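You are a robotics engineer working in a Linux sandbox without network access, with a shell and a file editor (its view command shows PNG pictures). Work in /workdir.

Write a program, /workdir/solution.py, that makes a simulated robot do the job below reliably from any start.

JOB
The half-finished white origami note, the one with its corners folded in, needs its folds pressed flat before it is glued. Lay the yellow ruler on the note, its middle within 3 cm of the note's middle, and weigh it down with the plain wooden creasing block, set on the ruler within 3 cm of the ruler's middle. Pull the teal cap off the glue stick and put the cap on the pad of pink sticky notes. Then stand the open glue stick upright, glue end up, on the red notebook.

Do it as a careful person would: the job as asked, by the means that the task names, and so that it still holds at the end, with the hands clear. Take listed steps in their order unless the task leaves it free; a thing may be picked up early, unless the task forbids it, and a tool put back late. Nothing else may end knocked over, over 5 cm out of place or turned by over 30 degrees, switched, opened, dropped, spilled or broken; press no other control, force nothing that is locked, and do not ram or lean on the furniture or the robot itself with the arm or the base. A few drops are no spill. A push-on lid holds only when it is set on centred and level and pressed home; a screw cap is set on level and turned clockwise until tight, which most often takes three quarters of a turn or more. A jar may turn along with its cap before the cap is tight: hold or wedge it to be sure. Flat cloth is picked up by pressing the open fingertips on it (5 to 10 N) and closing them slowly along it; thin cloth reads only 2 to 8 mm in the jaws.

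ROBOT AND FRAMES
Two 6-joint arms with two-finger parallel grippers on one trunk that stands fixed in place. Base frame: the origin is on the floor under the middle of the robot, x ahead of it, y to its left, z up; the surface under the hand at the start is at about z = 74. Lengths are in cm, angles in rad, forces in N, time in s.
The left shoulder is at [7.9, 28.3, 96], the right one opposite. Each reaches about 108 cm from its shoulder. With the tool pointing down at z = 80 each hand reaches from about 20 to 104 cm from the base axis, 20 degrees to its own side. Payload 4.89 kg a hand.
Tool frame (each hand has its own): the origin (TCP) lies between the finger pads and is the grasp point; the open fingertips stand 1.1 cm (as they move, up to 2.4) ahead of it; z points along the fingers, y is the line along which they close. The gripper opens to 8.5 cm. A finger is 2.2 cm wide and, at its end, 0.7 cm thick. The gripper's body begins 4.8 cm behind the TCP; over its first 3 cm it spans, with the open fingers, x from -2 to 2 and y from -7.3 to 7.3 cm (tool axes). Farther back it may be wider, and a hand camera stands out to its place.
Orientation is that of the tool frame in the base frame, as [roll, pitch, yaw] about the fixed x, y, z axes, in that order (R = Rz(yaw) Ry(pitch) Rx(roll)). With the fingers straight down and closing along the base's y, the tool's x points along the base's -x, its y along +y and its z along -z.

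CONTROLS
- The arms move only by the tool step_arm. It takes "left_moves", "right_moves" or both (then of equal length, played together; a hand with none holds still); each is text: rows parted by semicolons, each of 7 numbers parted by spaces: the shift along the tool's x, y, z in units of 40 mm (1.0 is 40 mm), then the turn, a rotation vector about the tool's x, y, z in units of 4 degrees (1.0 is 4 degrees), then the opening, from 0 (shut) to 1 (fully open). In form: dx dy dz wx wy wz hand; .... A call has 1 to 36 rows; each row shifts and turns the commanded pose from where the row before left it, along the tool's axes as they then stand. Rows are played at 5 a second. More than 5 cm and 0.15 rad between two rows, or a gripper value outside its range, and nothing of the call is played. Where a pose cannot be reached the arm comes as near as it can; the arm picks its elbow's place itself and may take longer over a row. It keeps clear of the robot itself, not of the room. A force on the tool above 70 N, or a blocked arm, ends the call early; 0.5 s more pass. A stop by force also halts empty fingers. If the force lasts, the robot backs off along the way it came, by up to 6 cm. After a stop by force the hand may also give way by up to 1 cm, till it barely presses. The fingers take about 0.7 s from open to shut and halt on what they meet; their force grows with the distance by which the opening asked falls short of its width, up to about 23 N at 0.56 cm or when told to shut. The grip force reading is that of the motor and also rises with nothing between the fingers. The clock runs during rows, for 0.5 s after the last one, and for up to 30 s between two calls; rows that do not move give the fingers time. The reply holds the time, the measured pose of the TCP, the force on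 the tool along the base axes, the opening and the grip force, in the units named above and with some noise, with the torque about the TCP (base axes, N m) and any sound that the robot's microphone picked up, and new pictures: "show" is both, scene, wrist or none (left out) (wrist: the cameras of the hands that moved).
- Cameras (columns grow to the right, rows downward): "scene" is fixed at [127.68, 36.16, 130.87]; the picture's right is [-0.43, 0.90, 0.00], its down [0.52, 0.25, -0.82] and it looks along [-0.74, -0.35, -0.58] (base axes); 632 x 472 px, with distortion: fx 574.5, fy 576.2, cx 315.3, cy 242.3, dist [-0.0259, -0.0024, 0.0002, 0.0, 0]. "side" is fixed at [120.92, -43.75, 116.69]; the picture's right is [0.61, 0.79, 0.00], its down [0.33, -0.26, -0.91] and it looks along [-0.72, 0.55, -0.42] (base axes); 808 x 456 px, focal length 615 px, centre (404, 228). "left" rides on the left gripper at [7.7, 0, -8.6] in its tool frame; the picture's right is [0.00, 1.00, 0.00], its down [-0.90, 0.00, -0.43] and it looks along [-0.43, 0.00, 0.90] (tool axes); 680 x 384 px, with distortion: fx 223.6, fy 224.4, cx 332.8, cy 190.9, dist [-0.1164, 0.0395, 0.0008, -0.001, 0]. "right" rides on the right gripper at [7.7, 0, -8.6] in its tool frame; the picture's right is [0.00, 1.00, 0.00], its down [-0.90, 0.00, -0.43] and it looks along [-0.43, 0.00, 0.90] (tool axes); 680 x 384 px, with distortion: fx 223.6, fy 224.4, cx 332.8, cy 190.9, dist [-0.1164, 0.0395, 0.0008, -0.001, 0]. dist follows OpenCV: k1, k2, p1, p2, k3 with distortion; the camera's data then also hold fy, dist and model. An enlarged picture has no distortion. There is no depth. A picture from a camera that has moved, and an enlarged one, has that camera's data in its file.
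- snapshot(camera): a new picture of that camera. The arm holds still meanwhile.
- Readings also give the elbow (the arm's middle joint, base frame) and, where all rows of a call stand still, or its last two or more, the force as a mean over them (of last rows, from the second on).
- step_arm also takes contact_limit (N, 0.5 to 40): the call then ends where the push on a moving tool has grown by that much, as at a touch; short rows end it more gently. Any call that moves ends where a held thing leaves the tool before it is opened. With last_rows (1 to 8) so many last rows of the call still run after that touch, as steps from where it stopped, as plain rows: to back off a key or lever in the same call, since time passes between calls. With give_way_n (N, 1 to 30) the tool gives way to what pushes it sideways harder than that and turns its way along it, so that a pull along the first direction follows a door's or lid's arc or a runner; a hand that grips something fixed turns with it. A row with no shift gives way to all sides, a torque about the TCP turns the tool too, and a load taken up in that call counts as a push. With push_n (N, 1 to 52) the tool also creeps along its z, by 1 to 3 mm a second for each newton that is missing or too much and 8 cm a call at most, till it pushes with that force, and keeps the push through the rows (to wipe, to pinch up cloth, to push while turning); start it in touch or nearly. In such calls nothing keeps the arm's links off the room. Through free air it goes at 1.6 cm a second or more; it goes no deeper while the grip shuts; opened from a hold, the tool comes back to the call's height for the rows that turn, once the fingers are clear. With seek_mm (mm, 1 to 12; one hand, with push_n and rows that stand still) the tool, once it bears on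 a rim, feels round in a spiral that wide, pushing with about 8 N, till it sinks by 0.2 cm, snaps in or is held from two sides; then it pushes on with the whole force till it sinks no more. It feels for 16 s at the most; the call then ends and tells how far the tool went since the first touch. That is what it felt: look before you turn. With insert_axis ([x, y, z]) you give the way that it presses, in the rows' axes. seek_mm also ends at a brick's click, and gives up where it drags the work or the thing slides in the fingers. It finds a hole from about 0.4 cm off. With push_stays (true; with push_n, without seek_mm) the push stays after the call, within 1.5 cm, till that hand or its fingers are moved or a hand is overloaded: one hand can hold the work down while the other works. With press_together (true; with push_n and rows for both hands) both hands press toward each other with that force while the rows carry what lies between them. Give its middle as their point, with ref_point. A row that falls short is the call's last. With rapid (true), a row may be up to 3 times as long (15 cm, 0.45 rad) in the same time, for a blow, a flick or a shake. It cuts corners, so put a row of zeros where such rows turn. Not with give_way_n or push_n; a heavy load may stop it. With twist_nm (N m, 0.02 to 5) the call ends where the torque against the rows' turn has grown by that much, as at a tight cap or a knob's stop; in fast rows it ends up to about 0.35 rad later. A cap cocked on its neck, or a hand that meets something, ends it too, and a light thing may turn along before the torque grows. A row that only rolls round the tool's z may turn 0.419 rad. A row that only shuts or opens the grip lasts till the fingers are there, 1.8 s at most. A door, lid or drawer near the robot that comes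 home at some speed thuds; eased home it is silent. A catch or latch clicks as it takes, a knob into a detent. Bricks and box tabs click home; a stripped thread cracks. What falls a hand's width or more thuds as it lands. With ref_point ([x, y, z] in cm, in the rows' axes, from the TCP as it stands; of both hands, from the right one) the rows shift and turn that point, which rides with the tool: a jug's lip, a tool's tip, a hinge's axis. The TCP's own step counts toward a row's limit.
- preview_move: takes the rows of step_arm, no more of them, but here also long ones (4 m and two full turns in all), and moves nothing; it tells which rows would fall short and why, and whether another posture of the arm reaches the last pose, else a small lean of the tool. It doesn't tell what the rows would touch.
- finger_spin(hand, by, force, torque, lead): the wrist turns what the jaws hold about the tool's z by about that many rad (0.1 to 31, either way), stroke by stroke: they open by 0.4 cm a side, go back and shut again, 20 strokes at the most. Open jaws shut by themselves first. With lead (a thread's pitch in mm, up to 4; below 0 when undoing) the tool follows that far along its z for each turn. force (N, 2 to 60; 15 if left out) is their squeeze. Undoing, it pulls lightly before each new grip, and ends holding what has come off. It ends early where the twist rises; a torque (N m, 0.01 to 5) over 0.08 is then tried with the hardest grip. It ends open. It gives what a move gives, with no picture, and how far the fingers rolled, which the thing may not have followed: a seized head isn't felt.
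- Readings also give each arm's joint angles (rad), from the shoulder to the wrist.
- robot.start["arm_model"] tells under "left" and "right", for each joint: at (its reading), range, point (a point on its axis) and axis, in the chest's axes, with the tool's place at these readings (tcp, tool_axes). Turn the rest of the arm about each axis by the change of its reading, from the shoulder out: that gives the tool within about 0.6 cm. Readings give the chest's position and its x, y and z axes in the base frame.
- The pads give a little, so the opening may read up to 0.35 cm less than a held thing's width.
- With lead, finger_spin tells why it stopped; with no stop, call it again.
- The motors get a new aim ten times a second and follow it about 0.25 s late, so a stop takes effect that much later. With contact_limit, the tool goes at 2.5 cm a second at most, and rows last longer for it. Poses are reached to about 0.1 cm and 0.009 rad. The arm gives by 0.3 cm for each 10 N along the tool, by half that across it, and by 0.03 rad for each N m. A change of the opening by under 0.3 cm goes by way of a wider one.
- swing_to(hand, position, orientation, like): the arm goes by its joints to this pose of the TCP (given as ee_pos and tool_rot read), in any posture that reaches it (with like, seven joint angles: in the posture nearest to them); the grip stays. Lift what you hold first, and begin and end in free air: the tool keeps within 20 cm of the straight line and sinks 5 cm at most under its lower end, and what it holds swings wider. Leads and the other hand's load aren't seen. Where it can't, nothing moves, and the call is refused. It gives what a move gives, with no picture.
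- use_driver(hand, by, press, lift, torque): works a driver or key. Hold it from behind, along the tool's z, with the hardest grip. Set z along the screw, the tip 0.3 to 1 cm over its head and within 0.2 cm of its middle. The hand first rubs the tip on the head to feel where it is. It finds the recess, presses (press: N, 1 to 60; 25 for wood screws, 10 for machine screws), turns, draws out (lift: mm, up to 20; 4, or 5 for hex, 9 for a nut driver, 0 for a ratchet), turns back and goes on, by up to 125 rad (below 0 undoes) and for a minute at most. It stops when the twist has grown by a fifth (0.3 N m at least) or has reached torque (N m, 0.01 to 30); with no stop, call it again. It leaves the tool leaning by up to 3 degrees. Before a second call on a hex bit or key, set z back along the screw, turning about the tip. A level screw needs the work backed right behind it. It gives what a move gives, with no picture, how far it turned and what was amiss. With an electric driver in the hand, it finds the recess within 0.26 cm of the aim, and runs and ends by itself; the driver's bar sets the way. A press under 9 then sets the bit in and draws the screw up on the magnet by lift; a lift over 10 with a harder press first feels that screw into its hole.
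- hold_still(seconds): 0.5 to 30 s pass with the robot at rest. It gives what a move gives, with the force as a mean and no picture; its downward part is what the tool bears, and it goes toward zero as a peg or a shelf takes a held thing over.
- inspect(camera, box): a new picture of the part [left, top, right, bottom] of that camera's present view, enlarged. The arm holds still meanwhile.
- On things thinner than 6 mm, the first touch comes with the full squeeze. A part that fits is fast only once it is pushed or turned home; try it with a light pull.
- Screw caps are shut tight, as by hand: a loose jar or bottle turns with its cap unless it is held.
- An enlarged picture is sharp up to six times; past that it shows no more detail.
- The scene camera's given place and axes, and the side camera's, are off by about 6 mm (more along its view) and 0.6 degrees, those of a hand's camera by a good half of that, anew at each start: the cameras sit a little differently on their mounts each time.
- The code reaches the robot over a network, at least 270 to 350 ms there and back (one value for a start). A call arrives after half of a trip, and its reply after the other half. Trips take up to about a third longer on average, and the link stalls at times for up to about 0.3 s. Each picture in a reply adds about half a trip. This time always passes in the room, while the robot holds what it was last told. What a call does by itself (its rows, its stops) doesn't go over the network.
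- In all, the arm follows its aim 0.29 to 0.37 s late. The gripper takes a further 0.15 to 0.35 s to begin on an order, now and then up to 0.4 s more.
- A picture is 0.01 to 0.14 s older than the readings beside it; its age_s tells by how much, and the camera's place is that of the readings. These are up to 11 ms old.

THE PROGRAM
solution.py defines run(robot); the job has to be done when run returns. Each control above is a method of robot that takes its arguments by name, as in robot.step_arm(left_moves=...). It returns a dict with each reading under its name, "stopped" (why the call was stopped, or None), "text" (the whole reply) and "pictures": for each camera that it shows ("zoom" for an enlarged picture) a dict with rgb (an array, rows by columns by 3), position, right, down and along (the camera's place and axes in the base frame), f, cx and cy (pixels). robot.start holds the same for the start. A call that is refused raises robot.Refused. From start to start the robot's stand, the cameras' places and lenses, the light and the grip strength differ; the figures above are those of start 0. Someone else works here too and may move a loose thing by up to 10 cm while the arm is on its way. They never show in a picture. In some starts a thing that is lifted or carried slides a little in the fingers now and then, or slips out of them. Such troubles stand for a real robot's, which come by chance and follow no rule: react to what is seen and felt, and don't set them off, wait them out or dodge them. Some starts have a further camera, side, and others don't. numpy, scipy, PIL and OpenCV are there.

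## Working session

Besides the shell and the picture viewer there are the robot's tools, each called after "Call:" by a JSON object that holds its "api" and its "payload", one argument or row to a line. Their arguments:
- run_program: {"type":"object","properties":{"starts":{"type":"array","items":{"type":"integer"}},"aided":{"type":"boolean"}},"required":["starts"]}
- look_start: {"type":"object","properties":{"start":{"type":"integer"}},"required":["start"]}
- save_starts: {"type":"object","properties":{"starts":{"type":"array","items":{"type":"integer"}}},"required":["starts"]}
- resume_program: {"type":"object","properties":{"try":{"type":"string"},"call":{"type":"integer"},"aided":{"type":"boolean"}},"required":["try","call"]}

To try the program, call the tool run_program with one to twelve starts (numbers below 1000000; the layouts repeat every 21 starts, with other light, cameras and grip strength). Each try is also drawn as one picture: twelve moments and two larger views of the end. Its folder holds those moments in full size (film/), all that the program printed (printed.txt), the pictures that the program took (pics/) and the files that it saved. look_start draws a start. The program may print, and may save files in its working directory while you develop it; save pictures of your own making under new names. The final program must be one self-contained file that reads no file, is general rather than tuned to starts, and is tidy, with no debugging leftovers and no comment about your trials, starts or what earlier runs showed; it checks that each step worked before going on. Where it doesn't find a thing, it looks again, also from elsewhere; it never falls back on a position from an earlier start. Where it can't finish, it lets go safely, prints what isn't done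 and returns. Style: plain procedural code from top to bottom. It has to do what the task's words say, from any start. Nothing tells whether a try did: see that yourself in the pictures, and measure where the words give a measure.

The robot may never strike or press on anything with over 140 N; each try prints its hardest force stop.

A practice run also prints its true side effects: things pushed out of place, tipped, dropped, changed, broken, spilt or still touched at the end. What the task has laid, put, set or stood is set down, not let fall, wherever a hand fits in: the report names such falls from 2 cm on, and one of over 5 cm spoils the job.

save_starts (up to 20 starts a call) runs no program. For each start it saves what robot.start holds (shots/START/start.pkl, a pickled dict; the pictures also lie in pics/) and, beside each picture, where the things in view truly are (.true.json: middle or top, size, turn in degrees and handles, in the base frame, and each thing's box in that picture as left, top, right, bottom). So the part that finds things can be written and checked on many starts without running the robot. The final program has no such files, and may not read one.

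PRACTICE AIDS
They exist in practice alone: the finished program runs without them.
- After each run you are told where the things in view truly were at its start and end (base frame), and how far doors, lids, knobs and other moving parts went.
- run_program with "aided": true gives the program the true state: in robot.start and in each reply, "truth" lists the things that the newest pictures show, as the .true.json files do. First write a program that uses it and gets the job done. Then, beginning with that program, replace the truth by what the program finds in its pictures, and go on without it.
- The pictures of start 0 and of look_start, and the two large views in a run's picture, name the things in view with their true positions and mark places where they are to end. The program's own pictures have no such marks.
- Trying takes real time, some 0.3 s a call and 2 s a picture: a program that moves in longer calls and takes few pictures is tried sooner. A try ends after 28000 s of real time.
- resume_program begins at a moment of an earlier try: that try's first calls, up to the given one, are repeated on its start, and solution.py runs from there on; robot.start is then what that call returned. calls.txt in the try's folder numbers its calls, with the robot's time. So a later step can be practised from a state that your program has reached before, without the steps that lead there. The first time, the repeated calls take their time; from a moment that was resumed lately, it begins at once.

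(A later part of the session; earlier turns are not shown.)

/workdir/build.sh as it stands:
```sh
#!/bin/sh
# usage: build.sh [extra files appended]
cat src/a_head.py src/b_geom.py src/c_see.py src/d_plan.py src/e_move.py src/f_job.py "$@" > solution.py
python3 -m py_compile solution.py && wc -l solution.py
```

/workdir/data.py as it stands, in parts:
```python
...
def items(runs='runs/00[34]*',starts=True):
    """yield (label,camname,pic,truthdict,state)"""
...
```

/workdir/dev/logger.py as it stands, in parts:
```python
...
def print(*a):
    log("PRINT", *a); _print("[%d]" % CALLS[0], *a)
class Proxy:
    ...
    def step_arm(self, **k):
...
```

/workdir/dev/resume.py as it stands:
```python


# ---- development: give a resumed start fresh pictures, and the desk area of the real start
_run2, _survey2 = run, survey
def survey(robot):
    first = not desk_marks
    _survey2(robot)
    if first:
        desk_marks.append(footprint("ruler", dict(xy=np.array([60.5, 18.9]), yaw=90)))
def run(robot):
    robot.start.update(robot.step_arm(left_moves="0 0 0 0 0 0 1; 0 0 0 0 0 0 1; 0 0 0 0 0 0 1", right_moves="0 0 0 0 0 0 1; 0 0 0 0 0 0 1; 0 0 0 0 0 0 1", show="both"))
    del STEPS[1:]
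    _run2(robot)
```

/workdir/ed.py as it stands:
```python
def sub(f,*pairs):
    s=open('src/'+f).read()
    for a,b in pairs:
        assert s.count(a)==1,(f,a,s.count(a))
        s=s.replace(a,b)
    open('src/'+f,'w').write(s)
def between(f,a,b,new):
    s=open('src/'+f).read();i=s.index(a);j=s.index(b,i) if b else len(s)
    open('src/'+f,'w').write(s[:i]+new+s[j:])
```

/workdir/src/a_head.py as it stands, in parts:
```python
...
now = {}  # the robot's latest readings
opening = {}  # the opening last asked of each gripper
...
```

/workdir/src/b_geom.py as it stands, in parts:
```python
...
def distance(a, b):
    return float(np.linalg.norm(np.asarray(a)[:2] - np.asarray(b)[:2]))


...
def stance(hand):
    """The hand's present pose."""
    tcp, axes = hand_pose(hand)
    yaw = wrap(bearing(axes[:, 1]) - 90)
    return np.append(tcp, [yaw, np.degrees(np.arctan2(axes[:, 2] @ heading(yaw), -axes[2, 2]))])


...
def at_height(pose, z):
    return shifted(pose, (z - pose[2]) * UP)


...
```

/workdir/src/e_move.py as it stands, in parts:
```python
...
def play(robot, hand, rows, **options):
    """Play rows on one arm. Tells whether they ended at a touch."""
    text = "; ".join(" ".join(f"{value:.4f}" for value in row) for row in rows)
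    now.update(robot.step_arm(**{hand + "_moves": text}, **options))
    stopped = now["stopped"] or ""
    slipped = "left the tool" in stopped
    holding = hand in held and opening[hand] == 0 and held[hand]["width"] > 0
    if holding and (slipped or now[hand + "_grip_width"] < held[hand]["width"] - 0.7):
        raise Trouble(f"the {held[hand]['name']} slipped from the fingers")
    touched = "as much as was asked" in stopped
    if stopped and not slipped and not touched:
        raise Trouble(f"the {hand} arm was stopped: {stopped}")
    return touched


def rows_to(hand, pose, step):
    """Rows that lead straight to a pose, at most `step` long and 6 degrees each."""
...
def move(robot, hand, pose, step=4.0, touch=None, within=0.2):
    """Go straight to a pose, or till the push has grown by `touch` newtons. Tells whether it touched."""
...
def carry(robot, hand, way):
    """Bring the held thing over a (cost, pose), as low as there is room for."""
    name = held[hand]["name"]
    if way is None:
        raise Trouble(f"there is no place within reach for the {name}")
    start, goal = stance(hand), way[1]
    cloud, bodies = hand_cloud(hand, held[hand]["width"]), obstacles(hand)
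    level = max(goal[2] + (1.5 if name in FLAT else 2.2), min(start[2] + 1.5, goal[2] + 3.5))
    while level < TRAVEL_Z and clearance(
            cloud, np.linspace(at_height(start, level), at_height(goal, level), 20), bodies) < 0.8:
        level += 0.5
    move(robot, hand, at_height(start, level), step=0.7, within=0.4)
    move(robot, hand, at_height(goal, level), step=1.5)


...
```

Call:
{"api": "resume_program", "payload": {
  "try": "021_start55",
  "call": 41,
  "aided": true
}}

```text
start 55: the program ran to its end; ended at 163 s after 2 calls; force stops 0; side effects: note was pushed out of place; creasing block is still touched; picture: runs/022_start55/film.png
truly, at the start (base frame, cm): ruler middle [65.5, 18.9, 74.1], turned -90.0 degrees; folded note middle [82.1, -22.0, 74.4]; creasing block middle [80.0, 2.0, 75.2], turned -90.0 degrees; glue stick middle [93.0, 0.0, 78.5], turned -90.0 degrees; notebook middle [87.0, 18.0, 74.6], turned -90.0 degrees; origami square middle [70.5, 57.0, 74.0]; origami square middle [88.0, 58.5, 74.0]; glue stick cap middle [93.0, 0.0, 82.2], turned -90.0 degrees
truly, at the end (base frame, cm): ruler middle [82.5, -27.6, 74.2], turned -53.0 degrees; folded note middle [83.1, -27.4, 74.1]; creasing block middle [80.2, -13.4, 75.2], turned -70.0 degrees; glue stick middle [93.0, 0.0, 78.5], turned -90.0 degrees; notebook middle [87.0, 18.0, 74.6], turned -90.0 degrees; sticky notes middle [100.0, -13.0, 74.5], turned -90.0 degrees; glue stick cap middle [93.0, 0.0, 82.2], turned -90.0 degrees; origami square middle [70.5, 57.0, 74.0]; pencil pot middle [106.0, -36.9, 78.8], turned -90.0 degrees; pencil middle [107.9, -36.1, 82.7], turned -89.0 degrees; colored pencil middle [107.9, -37.7, 82.7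], turned -91.0 degrees; tape roll middle [107.8, -46.0, 78.3], turned -20.0 degrees; tape dispenser middle [108.2, -46.2, 76.8], turned -20.0 degrees; origami square middle [88.0, 58.5, 74.0]
truly, parts that move: hole punch lever turns from 0 (shut) to 27 (open) degrees: -0 at the start, -0 to -0 on the way, -0 at the end
{'time': 160.8, 'stopped': 'stopped in row 16 (right hand): the held thing left the tool; the commanded pose is now the measured one', 'right_ee_pos': [81.05, -17.38, 78.84], 'right_tool_rot': [-3.138, 0.005, -1.15], 'right_grip_width': 0.02, 'right_force': [0.0, 0.6, -0.2], 'right_grasp_force': 31.9}
[('ruler', [82.5, -27.6, 74.2], 0, -53.0), ('folded note', [83.1, -27.4, 74.1], None, None), ('creasing block', [80.2, -13.4, 75.2], 1, -70.0)]
```

```bash
cd /workdir && cp dev/final_v2.py solution.py; ls runs/022_start55/pics | grep png | tail -5
```

```text
058_right.png
058_scene.png
059_zoom.png
```

```bash
cd /workdir && python3 - <<'EOF'
import cv2,numpy as np
a=cv2.imread('/workdir/runs/022_start55/pics/059_zoom.png'); b=cv2.imread('/workdir/runs/022_start55/pics/058_right.png')
a=cv2.resize(a,(int(a.shape[1]*384/a.shape[0]),384))
cv2.imwrite('/tmp/o.png',np.hstack([a,b]))
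EOF
ls runs/022_start55/film; grep -h -A2 "CALL carry right" runs/014_start2[0-4]/log.txt | cut -c1-120 | sed -n 4,8p; grep -h "left the tool" runs/0{06,07,14,20}*/log.txt | cut -c1-110
```

```text
00_0s.png
01_41s.png
02_46s.png
03_59s.png
04_66s.png
05_84s.png
06_94s.png
07_108s.png
08_133s.png
09_151s.png
10_161s.png
11_163s.png
--
CALL carry right (np.float64(1.7662443654295246), array([ 80.79, -16.77,  77.41, 120.62,   0.  ]))
  41 t162.1 R3 [80.29  7.05 78.81 90.22 -0.  ] w3.11 F[-0.3, 0.1, 0.1]   
  42 t166.3 R16 [ 80.54 -16.75  79.05 120.64  -0.11] w3.11 F[-0.6, -0.3, -0.9]   
--
  18 t75.0 R30 [69.21  9.08 79.59 97.84 -0.  ] w0.00 F[0.1, 0.1, 0.4]   stopped in row 9 (right hand): the hel
  37 t138.8 R26 [ 70.91   4.35  79.65 102.13  -0.23] w0.00 F[-0.4, 0.3, -0.9]   stopped in row 9 (right hand):
  55 t201.3 R21 [ 70.19   2.43  79.7  105.69  -0.  ] w0.00 F[0.3, -0.1, 0.9]   stopped in row 4 (right hand): 
  78 t281.3 R8 [ 81.8  -22.08  77.55 121.21  -0.11] w0.01 F[-0.3, 0.4, 0.2]   stopped in row 3 (right hand): t
  18 t75.5 R30 [68.85 10.23 79.68 95.89  0.17] w1.12 F[0.4, 0.6, -0.3]   stopped in row 8 (right hand): the he
  37 t145.9 R25 [ 72.28   1.78  79.72 102.54   0.  ] w0.00 F[-0.3, 0.2, 0.2]   stopped in row 9 (right hand): 
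  18 t75.1 R36 [65.45 18.4  79.65 89.7   0.11] w0.02 F[0.7, -0.7, -0.7]  3 stopped in row 1 (right hand): the 
  36 t144.5 R30 [ 72.06   1.61  79.61 102.31   0.29] w0.00 F[0.1, -0.5, 1.1]   stopped in row 15 (right hand):
  53 t206.9 R5 [ 72.19   2.89  79.55 101.22  -0.52] w0.00 F[-0.2, 0.4, -0.1]   stopped in row 5 (right hand): 
  39 t157.8 R5 [75.29  2.18 80.36 89.99  0.11] w0.02 F[-0.4, 0.6, -0.9]   stopped in row 5 (right hand): the h
  55 t213.4 R16 [75.4  -5.38 80.34 93.88  0.11] w0.01 F[-0.6, -1.2, 0.2]   stopped in row 8 (right hand): the 
  20 t80.5 R30 [ 76.47  -4.15  79.8  110.67   0.23] w0.00 F[-0.5, 0.6, 0.5]   stopped in row 23 (right hand): 
  55 t187.1 R10 [ 77.04  -5.82  79.69 -68.27  -0.11] w0.00 F[0.5, 0.8, -0.3]   stopped in row 4 (right hand): 
  93 t302.2 R8 [ 81.01 -15.7   79.58 -58.99  -0.11] w0.00 F[-0.3, 0.4, -0.1]   stopped in row 8 (right hand): 
  64 t226.1 R17 [80.24  6.62 79.87 90.51 -0.29] w0.00 F[0.1, -0.3, 0.7]   stopped in row 2 (right hand): the h
  18 t78.2 R8 [65.59 18.44 77.23 89.82 -0.11] w0.01 F[0.6, 0.4, -0.6]   stopped in row 3 (right hand): the hel
  19 t80.2 R30 [70.13 11.94 79.73 98.81 -0.  ] w0.00 F[0.1, -1.5, -0.4]   stopped in row 11 (right hand): the 
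  20 t84.7 R29 [ 71.46   3.3   79.54 101.1    0.29] w0.02 F[-0.3, 0.0, 0.3]   stopped in row 13 (right hand): 
  18 t268.1 L13 [ 65.51  14.89  78.72 -90.62  -0.11] w0.02 F[-0.9, 0.6, 0.1]   stopped in row 12 (left hand): 
```

View /tmp/o.png

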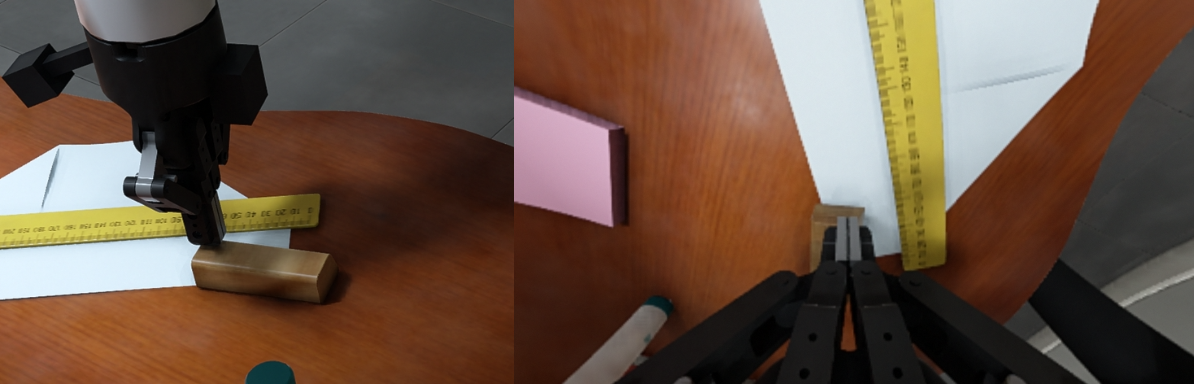

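```bash
cd /workdir && grep -h "DET [0-9]* block" runs/00[5-8]_start*/log.txt runs/014*/log.txt | grep -o "tilt [0-9]*" | sort | uniq -c | tr '\n' ';'; cat src/a_head.py src/b_geom.py src/c_see.py src/d_plan.py src/e_move.py > solution.py; cat >> solution.py <<'EOF'
def run(robot):
    now.update(robot.start); opening.update(left=8.5, right=0)
    np.set_printoptions(precision=1, suppress=True)
    rows = rows_to("right", np.array([81.4, -22.1, stance("right")[2], 120.5, 0]), 1.5)
    for i in range(0, len(rows), 3):
        r = robot.step_arm(right_moves="; ".join(" ".join(f"{v:.4f}" for v in row) for row in rows[i:i + 3]), show="scene")
        T = {t["name"]: t for t in r["truth"]}; b = T.get("creasing block", {})
        print(r["right_ee_pos"], r["right_grip_width"], (r["stopped"] or "")[30:55], "block", b.get("centre"), b.get("tilt"), "note", T["folded note"]["centre"])
EOF
```

```text
    364 tilt 0;      8 tilt 90;
```

Call:
{"api": "resume_program", "payload": {
  "try": "021_start55",
  "call": 40,
  "aided": true
}}

```text
start 55: the program ran to its end; ended at 167 s after 6 calls; force stops 0; side effects: none; picture: runs/023_start55/film.png
truly, at the start (base frame, cm): ruler middle [65.5, 18.9, 74.1], turned -90.0 degrees; folded note middle [82.1, -22.0, 74.4]; creasing block middle [80.0, 2.0, 75.2], turned -90.0 degrees; glue stick middle [93.0, 0.0, 78.5], turned -90.0 degrees; notebook middle [87.0, 18.0, 74.6], turned -90.0 degrees; origami square middle [70.5, 57.0, 74.0]; origami square middle [88.0, 58.5, 74.0]; glue stick cap middle [93.0, 0.0, 82.2], turned -90.0 degrees
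truly, at the end (base frame, cm): ruler middle [81.6, -23.4, 74.2], turned -59.0 degrees; folded note middle [82.2, -23.2, 74.1]; creasing block middle [81.8, -7.5, 75.2], turned -78.0 degrees; glue stick middle [93.0, 0.0, 78.5], turned -90.0 degrees; notebook middle [87.0, 18.0, 74.6], turned -90.0 degrees; sticky notes middle [100.0, -13.0, 74.5], turned -90.0 degrees; glue stick cap middle [93.0, 0.0, 82.2], turned -90.0 degrees; pencil pot middle [106.0, -36.9, 78.8], turned -90.0 degrees; pencil middle [107.9, -36.1, 82.7], turned -89.0 degrees; origami square middle [70.5, 57.0, 74.0]; colored pencil middle [107.9, -37.7, 82.7], turned -91.0 degrees; tape roll middle [107.8, -46.0, 78.3], turned -20.0 degrees; tape dispenser middle [108.2, -46.2, 76.8], turned -20.0 degrees; origami square middle [88.0, 58.5, 74.0]; black pen middle [106.8, -54.6, 74.5], turned -158.0 degrees
truly, parts that move: hole punch lever turns from 0 (shut) to 27 (open) degrees: -0 at the start, -0 to -0 on the way, -0 at the end
[80.45, -2.22, 78.54] 3.26  block [80.4, -2.4, 77.0] 3 note [82.1, -22.0, 74.1]
[80.61, -6.41, 78.53] 2.56  block [80.2, -6.2, 75.2] 1 note [82.0, -22.1, 74.1]
[80.86, -10.56, 78.73] 0.0  the held thing left the  block [81.8, -7.5, 75.2] 1 note [82.2, -23.2, 74.1]
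[81.02, -14.93, 78.72] 0.0  block [81.8, -7.5, 75.2] 1 note [82.2, -23.2, 74.1]
[81.25, -19.16, 78.61] 0.0  block [81.8, -7.5, 75.2] 1 note [82.2, -23.2, 74.1]
[81.35, -21.93, 78.69] 0.0  block [81.8, -7.5, 75.2] 1 note [82.2, -23.2, 74.1]
```

```bash
cd /workdir && cp solution.py dev/replay_carry.py; cp dev/final_v2.py solution.py
```

```text
(no output)
```

```bash
cd /workdir && grep -l "DET [0-9]* block.*tilt 90" runs/00[5-8]_start*/log.txt runs/014*/log.txt; python3 - <<'EOF'
import glob,re,collections
worst=collections.defaultdict(list)
for f in sorted(glob.glob('/workdir/runs/01[4-7]_start*/log.txt')+glob.glob('/workdir/runs/007_start*/log.txt')):
    name=None;w0=None;prev=None;state=None
    for l in open(f):
        if l.startswith('CALL'):
            p=l.split(); state=p[1]
            if state=='take': name=' '.join(p[3:]); w0=None
            if state=='pull_cap': name='cap'; w0=None
            if state=='carry' and w0 is None: w0=prev
        m=re.match(r'  \d+ t\S+ [LR]\d+ \[.*?\] w(\S+)',l)
        if m:
            prev=float(m[1])
            if state in('carry','lower') and w0 and prev>0.2: worst[name].append(round(w0-prev,2))
for k,v in worst.items(): print(k,len(v),sorted(v)[-4:])
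EOF
grep -h -B1 "PRINT.*block slipped" runs/0{06,07,08,14}*/log.txt | grep "^  " | cut -c1-75
```

```text
runs/007_start14/log.txt
ruler 85 [0.0, 0.0, 0.0, 0.0]
block 93 [0.12, 0.12, 0.12, 0.12]
cap 72 [0.0, 0.0, 0.0, 0.0]
open stick 78 [0.03, 0.09, 0.09, 0.09]
capped stick 41 [0.0, 0.0, 0.1, 0.1]
  39 t157.8 R5 [75.29  2.18 80.36 89.99  0.11] w0.02 F[-0.4, 0.6, -0.9]   s
  55 t213.4 R16 [75.4  -5.38 80.34 93.88  0.11] w0.01 F[-0.6, -1.2, 0.2]   
  64 t226.1 R17 [80.24  6.62 79.87 90.51 -0.29] w0.00 F[0.1, -0.3, 0.7]   s
```

```bash
cd /workdir && cat > /tmp/e.py <<'EOF'
import sys; sys.path.insert(0,'/workdir')
from ed import *
sub('e_move.py',
('''held[hand]["width"] - 0.7):''','''held[hand]["width"] - 0.4):'''),
('''    move(robot, hand, at_height(start, level), step=0.7, within=0.4)
    move(robot, hand, at_height(goal, level), step=1.5)
''','''    start, goal = at_height(start, level), at_height(goal, level)
    move(robot, hand, start, step=0.7, within=0.4)
    if name == "block":
        # A slipping block may stay pinched by its top edge; short stretches keep it from being dragged far.
        for waypoint in np.linspace(start, goal, int(distance(start, goal) / 2.8) + 2)[1:-1]:
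            move(robot, hand, waypoint, step=1.5, within=1)
    move(robot, hand, goal, step=1.5)
'''))
EOF
python3 /tmp/e.py; sed -i 's/del STEPS\[1:\]/del STEPS[2:]/; s/\[60.5, 18.9\]/[65.5, 18.9]/' dev/resume.py; ./build.sh dev/logger.py dev/resume.py
```

```text
1210 solution.py
```

Call:
{"api": "resume_program", "payload": {
  "try": "021_start55",
  "call": 29,
  "aided": true
}}

```text
start 55: the program ran to its end; ended at 266 s after 49 calls; force stops 1, the hardest at 70 N; side effects: none; picture: runs/024_start55/film.png
truly, at the start (base frame, cm): ruler middle [65.5, 18.9, 74.1], turned -90.0 degrees; folded note middle [82.1, -22.0, 74.4]; creasing block middle [80.0, 2.0, 75.2], turned -90.0 degrees; glue stick middle [93.0, 0.0, 78.5], turned -90.0 degrees; notebook middle [87.0, 18.0, 74.6], turned -90.0 degrees; origami square middle [70.5, 57.0, 74.0]; origami square middle [88.0, 58.5, 74.0]; glue stick cap middle [93.0, 0.0, 82.2], turned -90.0 degrees
truly, at the end (base frame, cm): ruler middle [81.6, -22.4, 74.2], turned -60.0 degrees; folded note middle [81.9, -22.3, 74.1]; creasing block middle [81.1, -22.4, 75.6], turned -58.0 degrees; glue stick middle [93.0, 0.0, 78.5], turned -90.0 degrees; notebook middle [87.0, 18.0, 74.6], turned -90.0 degrees; glue stick cap middle [93.0, 0.0, 82.2], turned -90.0 degrees; sticky notes middle [100.0, -13.0, 74.5], turned -90.0 degrees; pencil middle [107.9, -36.1, 82.7], turned -89.0 degrees; origami square middle [70.5, 57.0, 74.0]; hole punch lever middle [109.8, 30.0, 79.5], turned to -0.0 degrees (shut 0.0, open 27.0); colored pencil middle [107.9, -37.7, 82.7], turned -91.0 degrees; pencil pot middle [106.0, -36.9, 78.8], turned -90.0 degrees; hole punch middle [108.7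, 29.9, 76.2], turned -84.0 degrees
truly, parts that move: hole punch lever turns from 0 (shut) to 27 (open) degrees: -0 at the start, -0 to -0 on the way, -0 at the end
[17] Trouble: the block slipped from the fingers
[48] All done.
```

```bash
cd /workdir && ./build.sh; sed -n '/CALL carry/,/CALL survey/p' runs/024_start55/log.txt | cut -c1-125 | head -32
```

```text
1140 solution.py
CALL carry right (np.float64(1.7620441025296425), array([ 81.24, -22.28,  77.13, 120.5 ,   0.  ]))
  13 t173.2 R3 [80.22  2.18 78.55 90.22  0.23] w3.28 F[0.5, 0.9, -0.8]   
  14 t174.5 R2 [80.26 -0.49 78.71 93.77  0.4 ] w3.28 F[-0.1, -0.6, 0.2]   
  15 t175.8 R2 [80.41 -3.29 78.56 96.81  0.17] w3.28 F[0.0, 0.3, -0.5]   
  16 t177.1 R2 [ 80.55  -5.96  78.61 100.42   0.29] w3.08 F[0.6, -0.4, -0.4]   
  17 t178.6 R2 [ 80.65  -8.26  78.82 103.     0.4 ] w0.02 F[0.1, 0.2, 0.2]   stopped in row 2 (right hand): the force on the 
PRINT Trouble: the block slipped from the fingers
CALL let_go
CALL release left
  18 t180.1 R3 [ 80.66  -8.25  78.85 103.     0.4 ] w0.02 F[0.4, 0.8, 0.0]   
CALL release right
  19 t182.6 R8 [ 80.64  -8.25  87.76 103.     0.4 ] w0.02 F[0.5, 0.9, -0.6]   
CALL survey
CALL carry right (np.float64(1.536295017209652), array([ 81.14, -22.47,  77.28, 121.25,   0.  ]))
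  34 t235.3 R3 [ 81.14  -6.58  78.59 100.3   -0.  ] w3.22 F[0.6, 0.3, -1.2]   
  35 t236.8 R2 [ 81.19  -9.24  78.84 104.08   0.11] w3.22 F[-0.1, -0.6, -0.5]   
  36 t238.1 R2 [ 81.1  -11.92  78.77 107.06   0.11] w3.22 F[0.3, -1.4, -0.4]   
  37 t239.4 R2 [ 81.2  -14.55  78.86 110.79  -0.11] w3.22 F[-0.3, -0.2, 0.1]   
  38 t240.7 R2 [ 81.14 -17.1   78.78 114.39   0.4 ] w3.22 F[0.2, 0.1, -0.7]   
  39 t242.0 R2 [ 81.12 -19.85  78.81 117.6   -0.4 ] w3.22 F[-0.1, -0.5, -1.1]   
  40 t243.3 R2 [ 81.15 -22.5   78.71 121.5    0.23] w3.22 F[-0.2, -0.6, -0.2]   
  41 t244.4 R1 [ 81.15 -22.49  78.69 121.5    0.23] w3.22 F[-0.1, -0.8, 0.5] both  
DET 41 ruler near [ 81.82 -22.92] z74.2 yaw 121  right s0.68 b0.98 TRUE [ 81.4 -22.5  74.2] yaw -59.0 tilt 0 err 0.60 2.7s
CALL lower right
  42 t250.4 R36 [ 81.16 -22.42  77.11 121.5    0.11] w3.22 F[0.9, 0.4, 1.6]  3 stopped in row 10 (right hand): the force on t
CALL release right
  43 t252.9 R4 [ 81.15 -22.42  77.12 121.5    0.11] w5.26 F[-1.2, -0.5, -0.4]   
  44 t255.4 R8 [ 81.07 -22.48  86.14 121.5    0.11] w5.26 F[0.2, 0.2, 0.1]   
CALL survey
```

```bash
cd /workdir && ls && cat build.sh && wc -l src/* && cat src/e_move*
```

```text
__pycache__
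build.sh
cam.py
data.py
dev
ed.py
ev.py
evalp.py
kin.py
m_left.png
m_right.png
m_scene.png
m_side.png
mont.py
pics
reg.py
runs
shots
slides.py
solution.py
src
start0
t1.py
t2.py
t3.py
t4.py
t5.py
truth.py
v.png
v2.png
#!/bin/sh
# usage: build.sh [extra files appended]
cat src/a_head.py src/b_geom.py src/c_see.py src/d_plan.py src/e_move.py src/f_job.py "$@" > solution.py
python3 -m py_compile solution.py && wc -l solution.py
   88 src/a_head.py
  165 src/b_geom.py
  323 src/c_see.py
  135 src/d_plan.py
  242 src/e_move.py
  187 src/f_job.py
 1140 total


# ---------------------------------------------------------------- moving

def play(robot, hand, rows, **options):
    """Play rows on one arm. Tells whether they ended at a touch."""
    text = "; ".join(" ".join(f"{value:.4f}" for value in row) for row in rows)
    now.update(robot.step_arm(**{hand + "_moves": text}, **options))
    stopped = now["stopped"] or ""
    slipped = "left the tool" in stopped
    holding = hand in held and opening[hand] == 0 and held[hand]["width"] > 0
    if holding and (slipped or now[hand + "_grip_width"] < held[hand]["width"] - 0.4):
        raise Trouble(f"the {held[hand]['name']} slipped from the fingers")
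    touched = "as much as was asked" in stopped
    if stopped and not slipped and not touched:
        raise Trouble(f"the {hand} arm was stopped: {stopped}")
    return touched


def rows_to(hand, pose, step):
    """Rows that lead straight to a pose, at most `step` long and 6 degrees each."""
    start, (tcp, axes) = stance(hand), hand_pose(hand)
    askew = Rotation.from_matrix(tool_axes(*start[3:]).T @ axes).as_rotvec()
    angle = np.linalg.norm(pose[3:] - start[3:]) + np.degrees(np.linalg.norm(askew))
    count = int(max(np.linalg.norm(pose[:3] - tcp) / step, angle / min(6, 3 * step))) + 1
    rows = []
    for share in np.arange(1, count + 1) / count:
        point = start + share * (pose - start)
        next_axes = tool_axes(*point[3:]) @ Rotation.from_rotvec((1 - share) * askew).as_matrix()
        turn = np.degrees(Rotation.from_matrix(axes.T @ next_axes).as_rotvec())
        rows.append([*(point[:3] - tcp) @ axes / 4, *turn / 4, opening[hand] / FULL_OPENING])
        tcp, axes = point[:3], next_axes
    return rows


def move(robot, hand, pose, step=4.0, touch=None, within=0.2):
    """Go straight to a pose, or till the push has grown by `touch` newtons. Tells whether it touched."""
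    options = dict(contact_limit=touch) if touch else {}
    for _ in range(4):
        miss = pose - stance(hand)
        if np.linalg.norm(miss[:3]) < within and np.linalg.norm(miss[3:]) < 1:
            break
        if play(robot, hand, rows_to(hand, pose, step)[:36], **options):
            return True
    if np.linalg.norm((pose - stance(hand))[:3]) > within + 3:
        raise Trouble(f"the {hand} hand can't get to {pose[:3].round()}")
    return False


def travel(robot, hand, pose, within=0.3):
    """Go to a pose, over the top of everything unless it is close by."""
    pose, start = np.array(pose, float), stance(hand)
    if distance(start, pose) > 8 or np.abs(pose - start)[3:].max() > 20:
        for waypoint in (start, pose):
            move(robot, hand, at_height(waypoint, max(waypoint[2], TRAVEL_Z)), within=3)
    move(robot, hand, pose, within=within)


def set_jaws(robot, hand, *widths):
    """Take the fingers through these openings, one after the other."""
    opening[hand] = widths[-1]
    play(robot, hand, [[0] * 6 + [width / FULL_OPENING] for width in (*widths, widths[-1])])


def look(robot, *hands):
    """Fresh views from these hands and from the scene camera."""
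    still = {hand + "_moves": f"0 0 0 0 0 0 {opening[hand] / FULL_OPENING:.4f}" for hand in hands}
    now.update(robot.step_arm(**still, show="both"))
    return [make_view(camera, now["pictures"][camera]) for camera in (*hands, "scene")]


def change_between(name, before, after):
    """How much two sightings of a thing differ in what matters for gripping it."""
    if before.get("lying") != after.get("lying"):
        return np.inf
    period = FLAT[name]["period"] if name in FLAT else 360
    turn = abs(wrap(before["yaw"] - after["yaw"], period)) if before.get("lying", True) else 0
    shift = turned(after["xy"] - before["xy"], -after["yaw"]) * [0.5 if name == "ruler" else 1, 1]
    return max(np.linalg.norm(shift), turn / 10)


def seen_elsewhere(view, name, yaw):
    """Whether the camera of a hand, turned to this yaw, shows a thing clearly, but not between the fingers."""
    place = places[name]
    found = [] if place.get("lying") else sightings(view, name, place)
    # From this close the ends of long things are out of sight, so mainly their sideways shift counts.
    leeway = {"ruler": (np.inf, 0.6), "block": (3, 2)}.get(name, (2, 2))
    return any(seen["score"] > 0.55 for seen in found) \
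        and all(np.any(np.abs(turned(seen["xy"] - place["xy"], -yaw)) > leeway) for seen in found)


def note_hold(hand, name, place):
    """Note how a thing sits in the fingers, which have squared it and drawn it to their middle."""
    pose = stance(hand)
    axes = tool_axes(*pose[3:])
    turn = 90 * round((place["yaw"] - pose[3]) / 90)
    place.update(xy=place["xy"] - (place["xy"] - pose[:2]) @ axes[:2, 1] * axes[:2, 1], yaw=pose[3] + turn)
    held[hand] = dict(name=name, width=now[hand + "_grip_width"], turn=turn,
                      tilt=0 if name == "ruler" else round(pose[4]),
                      base=(at(place["xy"], place["z"]) - pose[:3]) @ axes,
                      parts=[(points - pose[:3]) @ axes for points, _ in body_parts(name, place)])


def close_on(robot, hand, name, place):
    """Shut the fingers gently on a thing."""
    held.pop(hand, None)
    set_jaws(robot, hand, *[width for width in (4.2, 3.6, 3.0, 2.4, 0) if width < opening[hand]])
    if not 1.8 < now[hand + "_grip_width"] < 3.9:
        raise Trouble(f"the fingers missed the {name}")
    note_hold(hand, name, place)


def aim_at(robot, hand, name):
    """Close in on a thing till two looks agree on its place. Gives the pose at which to grip it."""
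    stand_off, steady = FAR_LOOK, False
    for _ in range(8):
        way = best_grip(hand, name)
        if way is None:
            raise Trouble(f"the {name} is out of reach")
        pose = aims[hand] = way[1]
        travel(robot, hand, backed(pose, stand_off), within=0.2 if steady else 0.4)
        if steady:
            return pose
        seen = detect(look(robot, hand), name, places[name])
        if seen is None:
            break
        change, places[name] = change_between(name, places[name], seen), seen
        steady = stand_off == CLOSE_LOOK and change < 0.8 and seen["camera"] == hand
        stand_off = FAR_LOOK if change > 2 else CLOSE_LOOK
        if change > 2:
            move(robot, hand, backed(pose, FAR_LOOK), within=1)
    raise Trouble(f"no steady sight of the {name}")


def take(robot, hand, name):
    """Grip a thing, after a last look that it is still between the fingers."""
    travel(robot, other_hand(hand), PARKED[other_hand(hand)], within=3)
    set_jaws(robot, hand, jaw_for(name))
    pose = aim_at(robot, hand, name)
    places[name]["camera"] = None
    if move(robot, hand, backed(pose, 1.0 if name == "ruler" else 0), step=1.0, touch=5):
        raise Trouble(f"the fingers met something beside the {name}")
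    if name == "ruler":
        # The fingertips come forward as they shut: feel for the surface and leave room for that.
        move(robot, hand, backed(pose, -1.5), step=0.2, touch=3)
        move(robot, hand, backed(stance(hand), tip_reach(3.4) - tip_reach(opening[hand])), within=0.1)
    if seen_elsewhere(look(robot, hand)[0], name, pose[3]):
        raise Trouble(f"the {name} has been moved")
    close_on(robot, hand, name, places[name])
    del aims[hand]
    taken_up.add(name)


def carry(robot, hand, way):
    """Bring the held thing over a (cost, pose), as low as there is room for."""
    name = held[hand]["name"]
    if way is None:
        raise Trouble(f"there is no place within reach for the {name}")
    start, goal = stance(hand), way[1]
    cloud, bodies = hand_cloud(hand, held[hand]["width"]), obstacles(hand)
    level = max(goal[2] + (1.5 if name in FLAT else 2.2), min(start[2] + 1.5, goal[2] + 3.5))
    while level < TRAVEL_Z and clearance(
            cloud, np.linspace(at_height(start, level), at_height(goal, level), 20), bodies) < 0.8:
        level += 0.5
    start, goal = at_height(start, level), at_height(goal, level)
    move(robot, hand, start, step=0.7, within=0.4)
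    if name == "block":
        # A slipping block may stay pinched by its top edge; short stretches keep it from being dragged far.
        for waypoint in np.linspace(start, goal, int(distance(start, goal) / 2.8) + 2)[1:-1]:
            move(robot, hand, waypoint, step=1.5, within=1)
    move(robot, hand, goal, step=1.5)


def lower(robot, hand):
    """Lower the hand till what it holds bears on something."""
    if not move(robot, hand, shifted(stance(hand), -12 * UP), step=0.25, touch=3):
        raise Trouble("there is no surface under the hand")


def release(robot, hand):
    """Open the fingers a little and draw them straight back."""
    thing, width = held.pop(hand, None), now[hand + "_grip_width"]
    if thing and thing["name"] in places:
        base = in_base(stance(hand), thing["base"])
        place = dict(places.pop(thing["name"]), xy=base[:2], yaw=stance(hand)[3] + thing["turn"], camera=None)
        places[thing["name"]], let_go_at[thing["name"]] = settled(thing["name"], place), base
    if width > 0.2 and opening[hand] < width - 0.2:
        # Opening wide on paper would drag it along.
        gaps = (0.6,) if thing and thing["name"] == "ruler" else (0.6, 1.2, 2.0)
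        set_jaws(robot, hand, *[min(width + gap, FULL_OPENING) for gap in gaps])
    if stance(hand)[2] < TRAVEL_Z - 5:
        move(robot, hand, backed(stance(hand), 9), step=1.2, within=1)


def set_down(robot, hand):
    lower(robot, hand)
    taken_up.discard(held[hand]["name"])
    release(robot, hand)


def put(robot, hand, target):
    """Carry the held thing to a flat thing, follow that if it has been moved, and set it down there."""
    for _ in range(4):
        carry(robot, hand, best_way(hand, ways_onto(hand, target), held[hand]["width"] + 2, [target, "note"]))
        seen = detect(look(robot, hand), target, places[target])
        if seen is None:
            break
        if target == "ruler":
            # Its ends are hidden from here, so only its sideways shift counts.
            seen = abreast(seen, places[target])
        leeway = 1.3 if seen["camera"] == hand and target != "notebook" else 2.8
        if change_between(target, places[target], seen) < leeway:
            break
        places[target] = seen
    set_down(robot, hand)


def put_aside(robot, hand, yaws, near=None):
    """Set the held thing down on bare desk where both hands reach it, with the hand at one of these yaws."""
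    carry(robot, hand, best_way(hand, ways_onto_desk(hand, yaws, near), jaw_for(held[hand]["name"])))
    set_down(robot, hand)


def lower_if_laden(robot, hand):
    if opening[hand] == 0:
        set_jaws(robot, hand, 0, 0)
        if now[hand + "_grip_width"] > 0.2:
            lower(robot, hand)


def let_go(robot):
    """After a trouble: set down whatever is still in the fingers and back away from it."""
    failed_grips.extend(aims.values())
    aims.clear()
    for hand in HANDS:
        if hand in held:
            held[hand]["width"] = 0
        for action in (lower_if_laden, release):
            try:
                action(robot, hand)
            except (Trouble, robot.Refused) as trouble:
                print(f"While letting go: {trouble}")
```

```bash
cd /workdir && cat src/f_job*
```

```text
# ---------------------------------------------------------------- the job

def note_cap_off(xy):
    """From here on the glue stick is two things."""
    places["open stick"] = places.pop("capped stick")
    places["cap"] = dict(xy=np.array(xy[:2]), yaw=0.0, z=DESK_Z, lying=False, camera=None)
    taken_up.add("cap")


def calibrate_cameras(robot):
    """Take the white balance of the cameras, and find how the hands' cameras sit on their mounts."""
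    start = {hand: make_view(hand, robot.start["pictures"][hand]) for hand in HANDS}
    make_view("scene", robot.start["pictures"]["scene"])
    for hand in HANDS:
        travel(robot, hand, VIEWPOINTS[0][hand], within=3)
    for view in look(robot, *HANDS)[:2]:
        calibrate(view["camera"], [start[view["camera"]], view])


def survey(robot):
    """Look over the desk, from one viewpoint after another, till every thing has been seen."""
    missing = [*FLAT, "open stick", "cap"] if "cap" in places else [*FLAT, "capped stick"]
    for viewpoint in VIEWPOINTS:
        # The hand that has to go outward goes first, to make way for the other.
        leftward = sum(viewpoint[hand][1] - stance(hand)[1] for hand in HANDS) > 0
        for hand in HANDS if leftward else HANDS[::-1]:
            opening[hand] = FULL_OPENING
            travel(robot, hand, viewpoint[hand], within=3)
        views = look(robot, *HANDS)
        for name in list(missing):
            near = places.get(name)
            seen = detect(views, name, near) or near and detect(views, name)
            if name == "capped stick" and near and near.get("pulled"):
                bare = detect(views, "open stick", near)
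                if bare and (not seen or bare["backing"] > seen["backing"]):
                    places[name] = bare
                    note_cap_off(bare["xy"])
                    return survey(robot)
            if seen:
                places[name] = seen
                missing.remove(name)
        if not missing:
            break
    if any(name not in places or places[name]["camera"] is None for name in missing):
        raise Trouble("not in sight: " + ", ".join(missing))
    if not desk_marks:
        desk_marks.extend(footprint(name, places[name]) for name in FLAT)
        align(views[-1])


def rests_on(name, target):
    """Whether a thing was set down on its target and has been seen sitting well there."""
    place = places.get(name)
    if not place or not place["camera"] or name in taken_up or target not in laid_before(name):
        return False
    if name in FLAT:
        return distance(place["xy"], places[target]["xy"]) < 2.2 and depth_inside(target, place["xy"]) > 0.6
    return depth_inside(target, place["xy"]) > 1.0 and (name == "cap" or not place["lying"])


def stand_stick_up(robot, name):
    """Stand a fallen glue stick on the desk or, where no hand can, lay it so that one can."""
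    hand = handiest(name)
    take(robot, hand, name)
    thing, pose = held[hand], stance(hand)
    if thing["tilt"] < 0:
        thing.update(tilt=thing["tilt"] + 90,
                     base=(foot_and_axis(name, places[name])[0] - pose[:3]) @ tool_axes(*pose[3:]))
        put_aside(robot, hand, [EASY_YAW[hand] + turn for turn in (-45, 0, 45)])
    else:
        put_aside(robot, hand, [-90, 90])


def pull_cap(robot, foot, pose):
    """While the left hand holds the stick on the desk, the right one pulls the cap straight up."""
    set_jaws(robot, "right", 5.0)
    travel(robot, "right", backed(pose, 9))
    if move(robot, "right", pose, step=1.0, touch=5):
        raise Trouble("the fingers met something beside the cap")
    places["capped stick"]["pulled"] = True
    close_on(robot, "right", "cap", dict(xy=foot[:2], yaw=0.0, z=foot[2] + ROUND["capped stick"][-1][0], lying=False))
    if move(robot, "right", shifted(stance("right"), 3.8 * UP), step=0.4, touch=35, within=0.5):
        raise Trouble("the cap doesn't come off")
    if now["left_grip_width"] < 1.8:
        raise Trouble("the stick came up with its cap")
    note_cap_off(foot)
    held["left"]["name"] = "open stick"
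    move(robot, "right", shifted(stance("right"), -7 * heading(pose[3])), step=1.5, within=1)


def roll_block_back(robot, hand):
    """Lean the block off its narrow side, back toward where it fell from, and let it settle flat."""
    pose = stance(hand)
    way = np.copysign(1, (let_go_at.get("block", pose[:3]) - pose[:3]) @ heading(pose[3] + 90))
    set_jaws(robot, hand, 3.6)
    move(robot, hand, shifted(pose, 1.3 * UP), step=1.0)
    close_on(robot, hand, "block", places["block"])
    carry(robot, hand, best_way(hand, ways_onto_desk(hand, [0]), FULL_OPENING))
    play(robot, hand, [[0, 0, 0, 1.25 * way, 0, 0, 0]] * 10)
    play(robot, hand, [[*(-0.06 * UP @ hand_pose(hand)[1]), 0, 0, 0, 0]] * 24, contact_limit=3)
    set_jaws(robot, hand, 3.2)
    play(robot, hand, [[0, 0, -0.15, 0, 0, 0, opening[hand] / FULL_OPENING]] * 8)
    release(robot, hand)


def fetch(robot, hand, name):
    """Take a thing with this hand, or do what has to be done first. Tells whether the hand has it."""
    if name in STICKS and places[name]["lying"]:
        stand_stick_up(robot, name)
        return False
    taker = handiest(name, favourite=hand)
    take(robot, taker, name)
    if name == "block" and held[taker]["width"] < 2.7:
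        roll_block_back(robot, taker)
    elif taker != hand:
        halfway = (places[name]["xy"] + VIEWPOINTS[0][hand][:2]) / 2
        put_aside(robot, taker, stance(taker)[3] + np.array([0, -45, 45]), near=halfway)
    return hand in held


def lay_ruler(robot):
    """Lay the ruler on the note, once no block is on it."""
    if "ruler" in laid_before("block") and depth_inside("ruler", places["block"]["xy"]) > -1:
        if fetch(robot, "right", "block"):
            put_aside(robot, "right", [0, 45, 90])
    elif fetch(robot, "right", "ruler"):
        put(robot, "right", "note")


def set_block(robot):
    if fetch(robot, "right", "block"):
        put(robot, "right", "ruler")


def put_cap_on_pad(robot):
    """Pull the cap and put it on the pad. A stick that only the left hand reaches is brought nearer first."""
    if "cap" in places:
        if fetch(robot, "right", "cap"):
            put(robot, "right", "pad")
    elif fetch(robot, "left", "capped stick"):
        foot = in_base(stance("left"), held["left"]["base"])
        pose = cap_grip(foot, stance("left")[3])
        if reachable("right", pose):
            pull_cap(robot, foot, pose)
            put(robot, "right", "pad")
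            release(robot, "left")
        else:
            put_aside(robot, "left", [-90, -60])


def stand_stick_on_notebook(robot):
    if fetch(robot, "left", "open stick"):
        put(robot, "left", "notebook")


STEPS = [
    ("ruler", "note", lay_ruler),
    ("block", "ruler", set_block),
    ("cap", "pad", put_cap_on_pad),
    ("open stick", "notebook", stand_stick_on_notebook),
]
ROUNDS = 24


def run(robot):
    """Look over the desk and do the first step that isn't done, again and again till none is left."""
    for table in (now, places, desk_marks, held, taken_up, let_go_at, aims, failed_grips, gains, mount_error,
                  picture_shift):
        table.clear()
    now.update(robot.start)
    opening.update({hand: FULL_OPENING for hand in HANDS})
    for rounds_left in range(ROUNDS, -1, -1):
        try:
            if not mount_error:
                calibrate_cameras(robot)
            survey(robot)
            undone = [action for name, target, action in STEPS if not rests_on(name, target)]
            if not undone or not rounds_left:
                break
            undone[0](robot)
        except (Trouble, robot.Refused) as trouble:
            print(f"Trouble: {trouble}")
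            let_go(robot)
    undone = [f"the {name} is not on the {target}" for name, target, _ in STEPS if not rests_on(name, target)]
    print("Not done: " + "; ".join(undone) if undone else "All done.")
```

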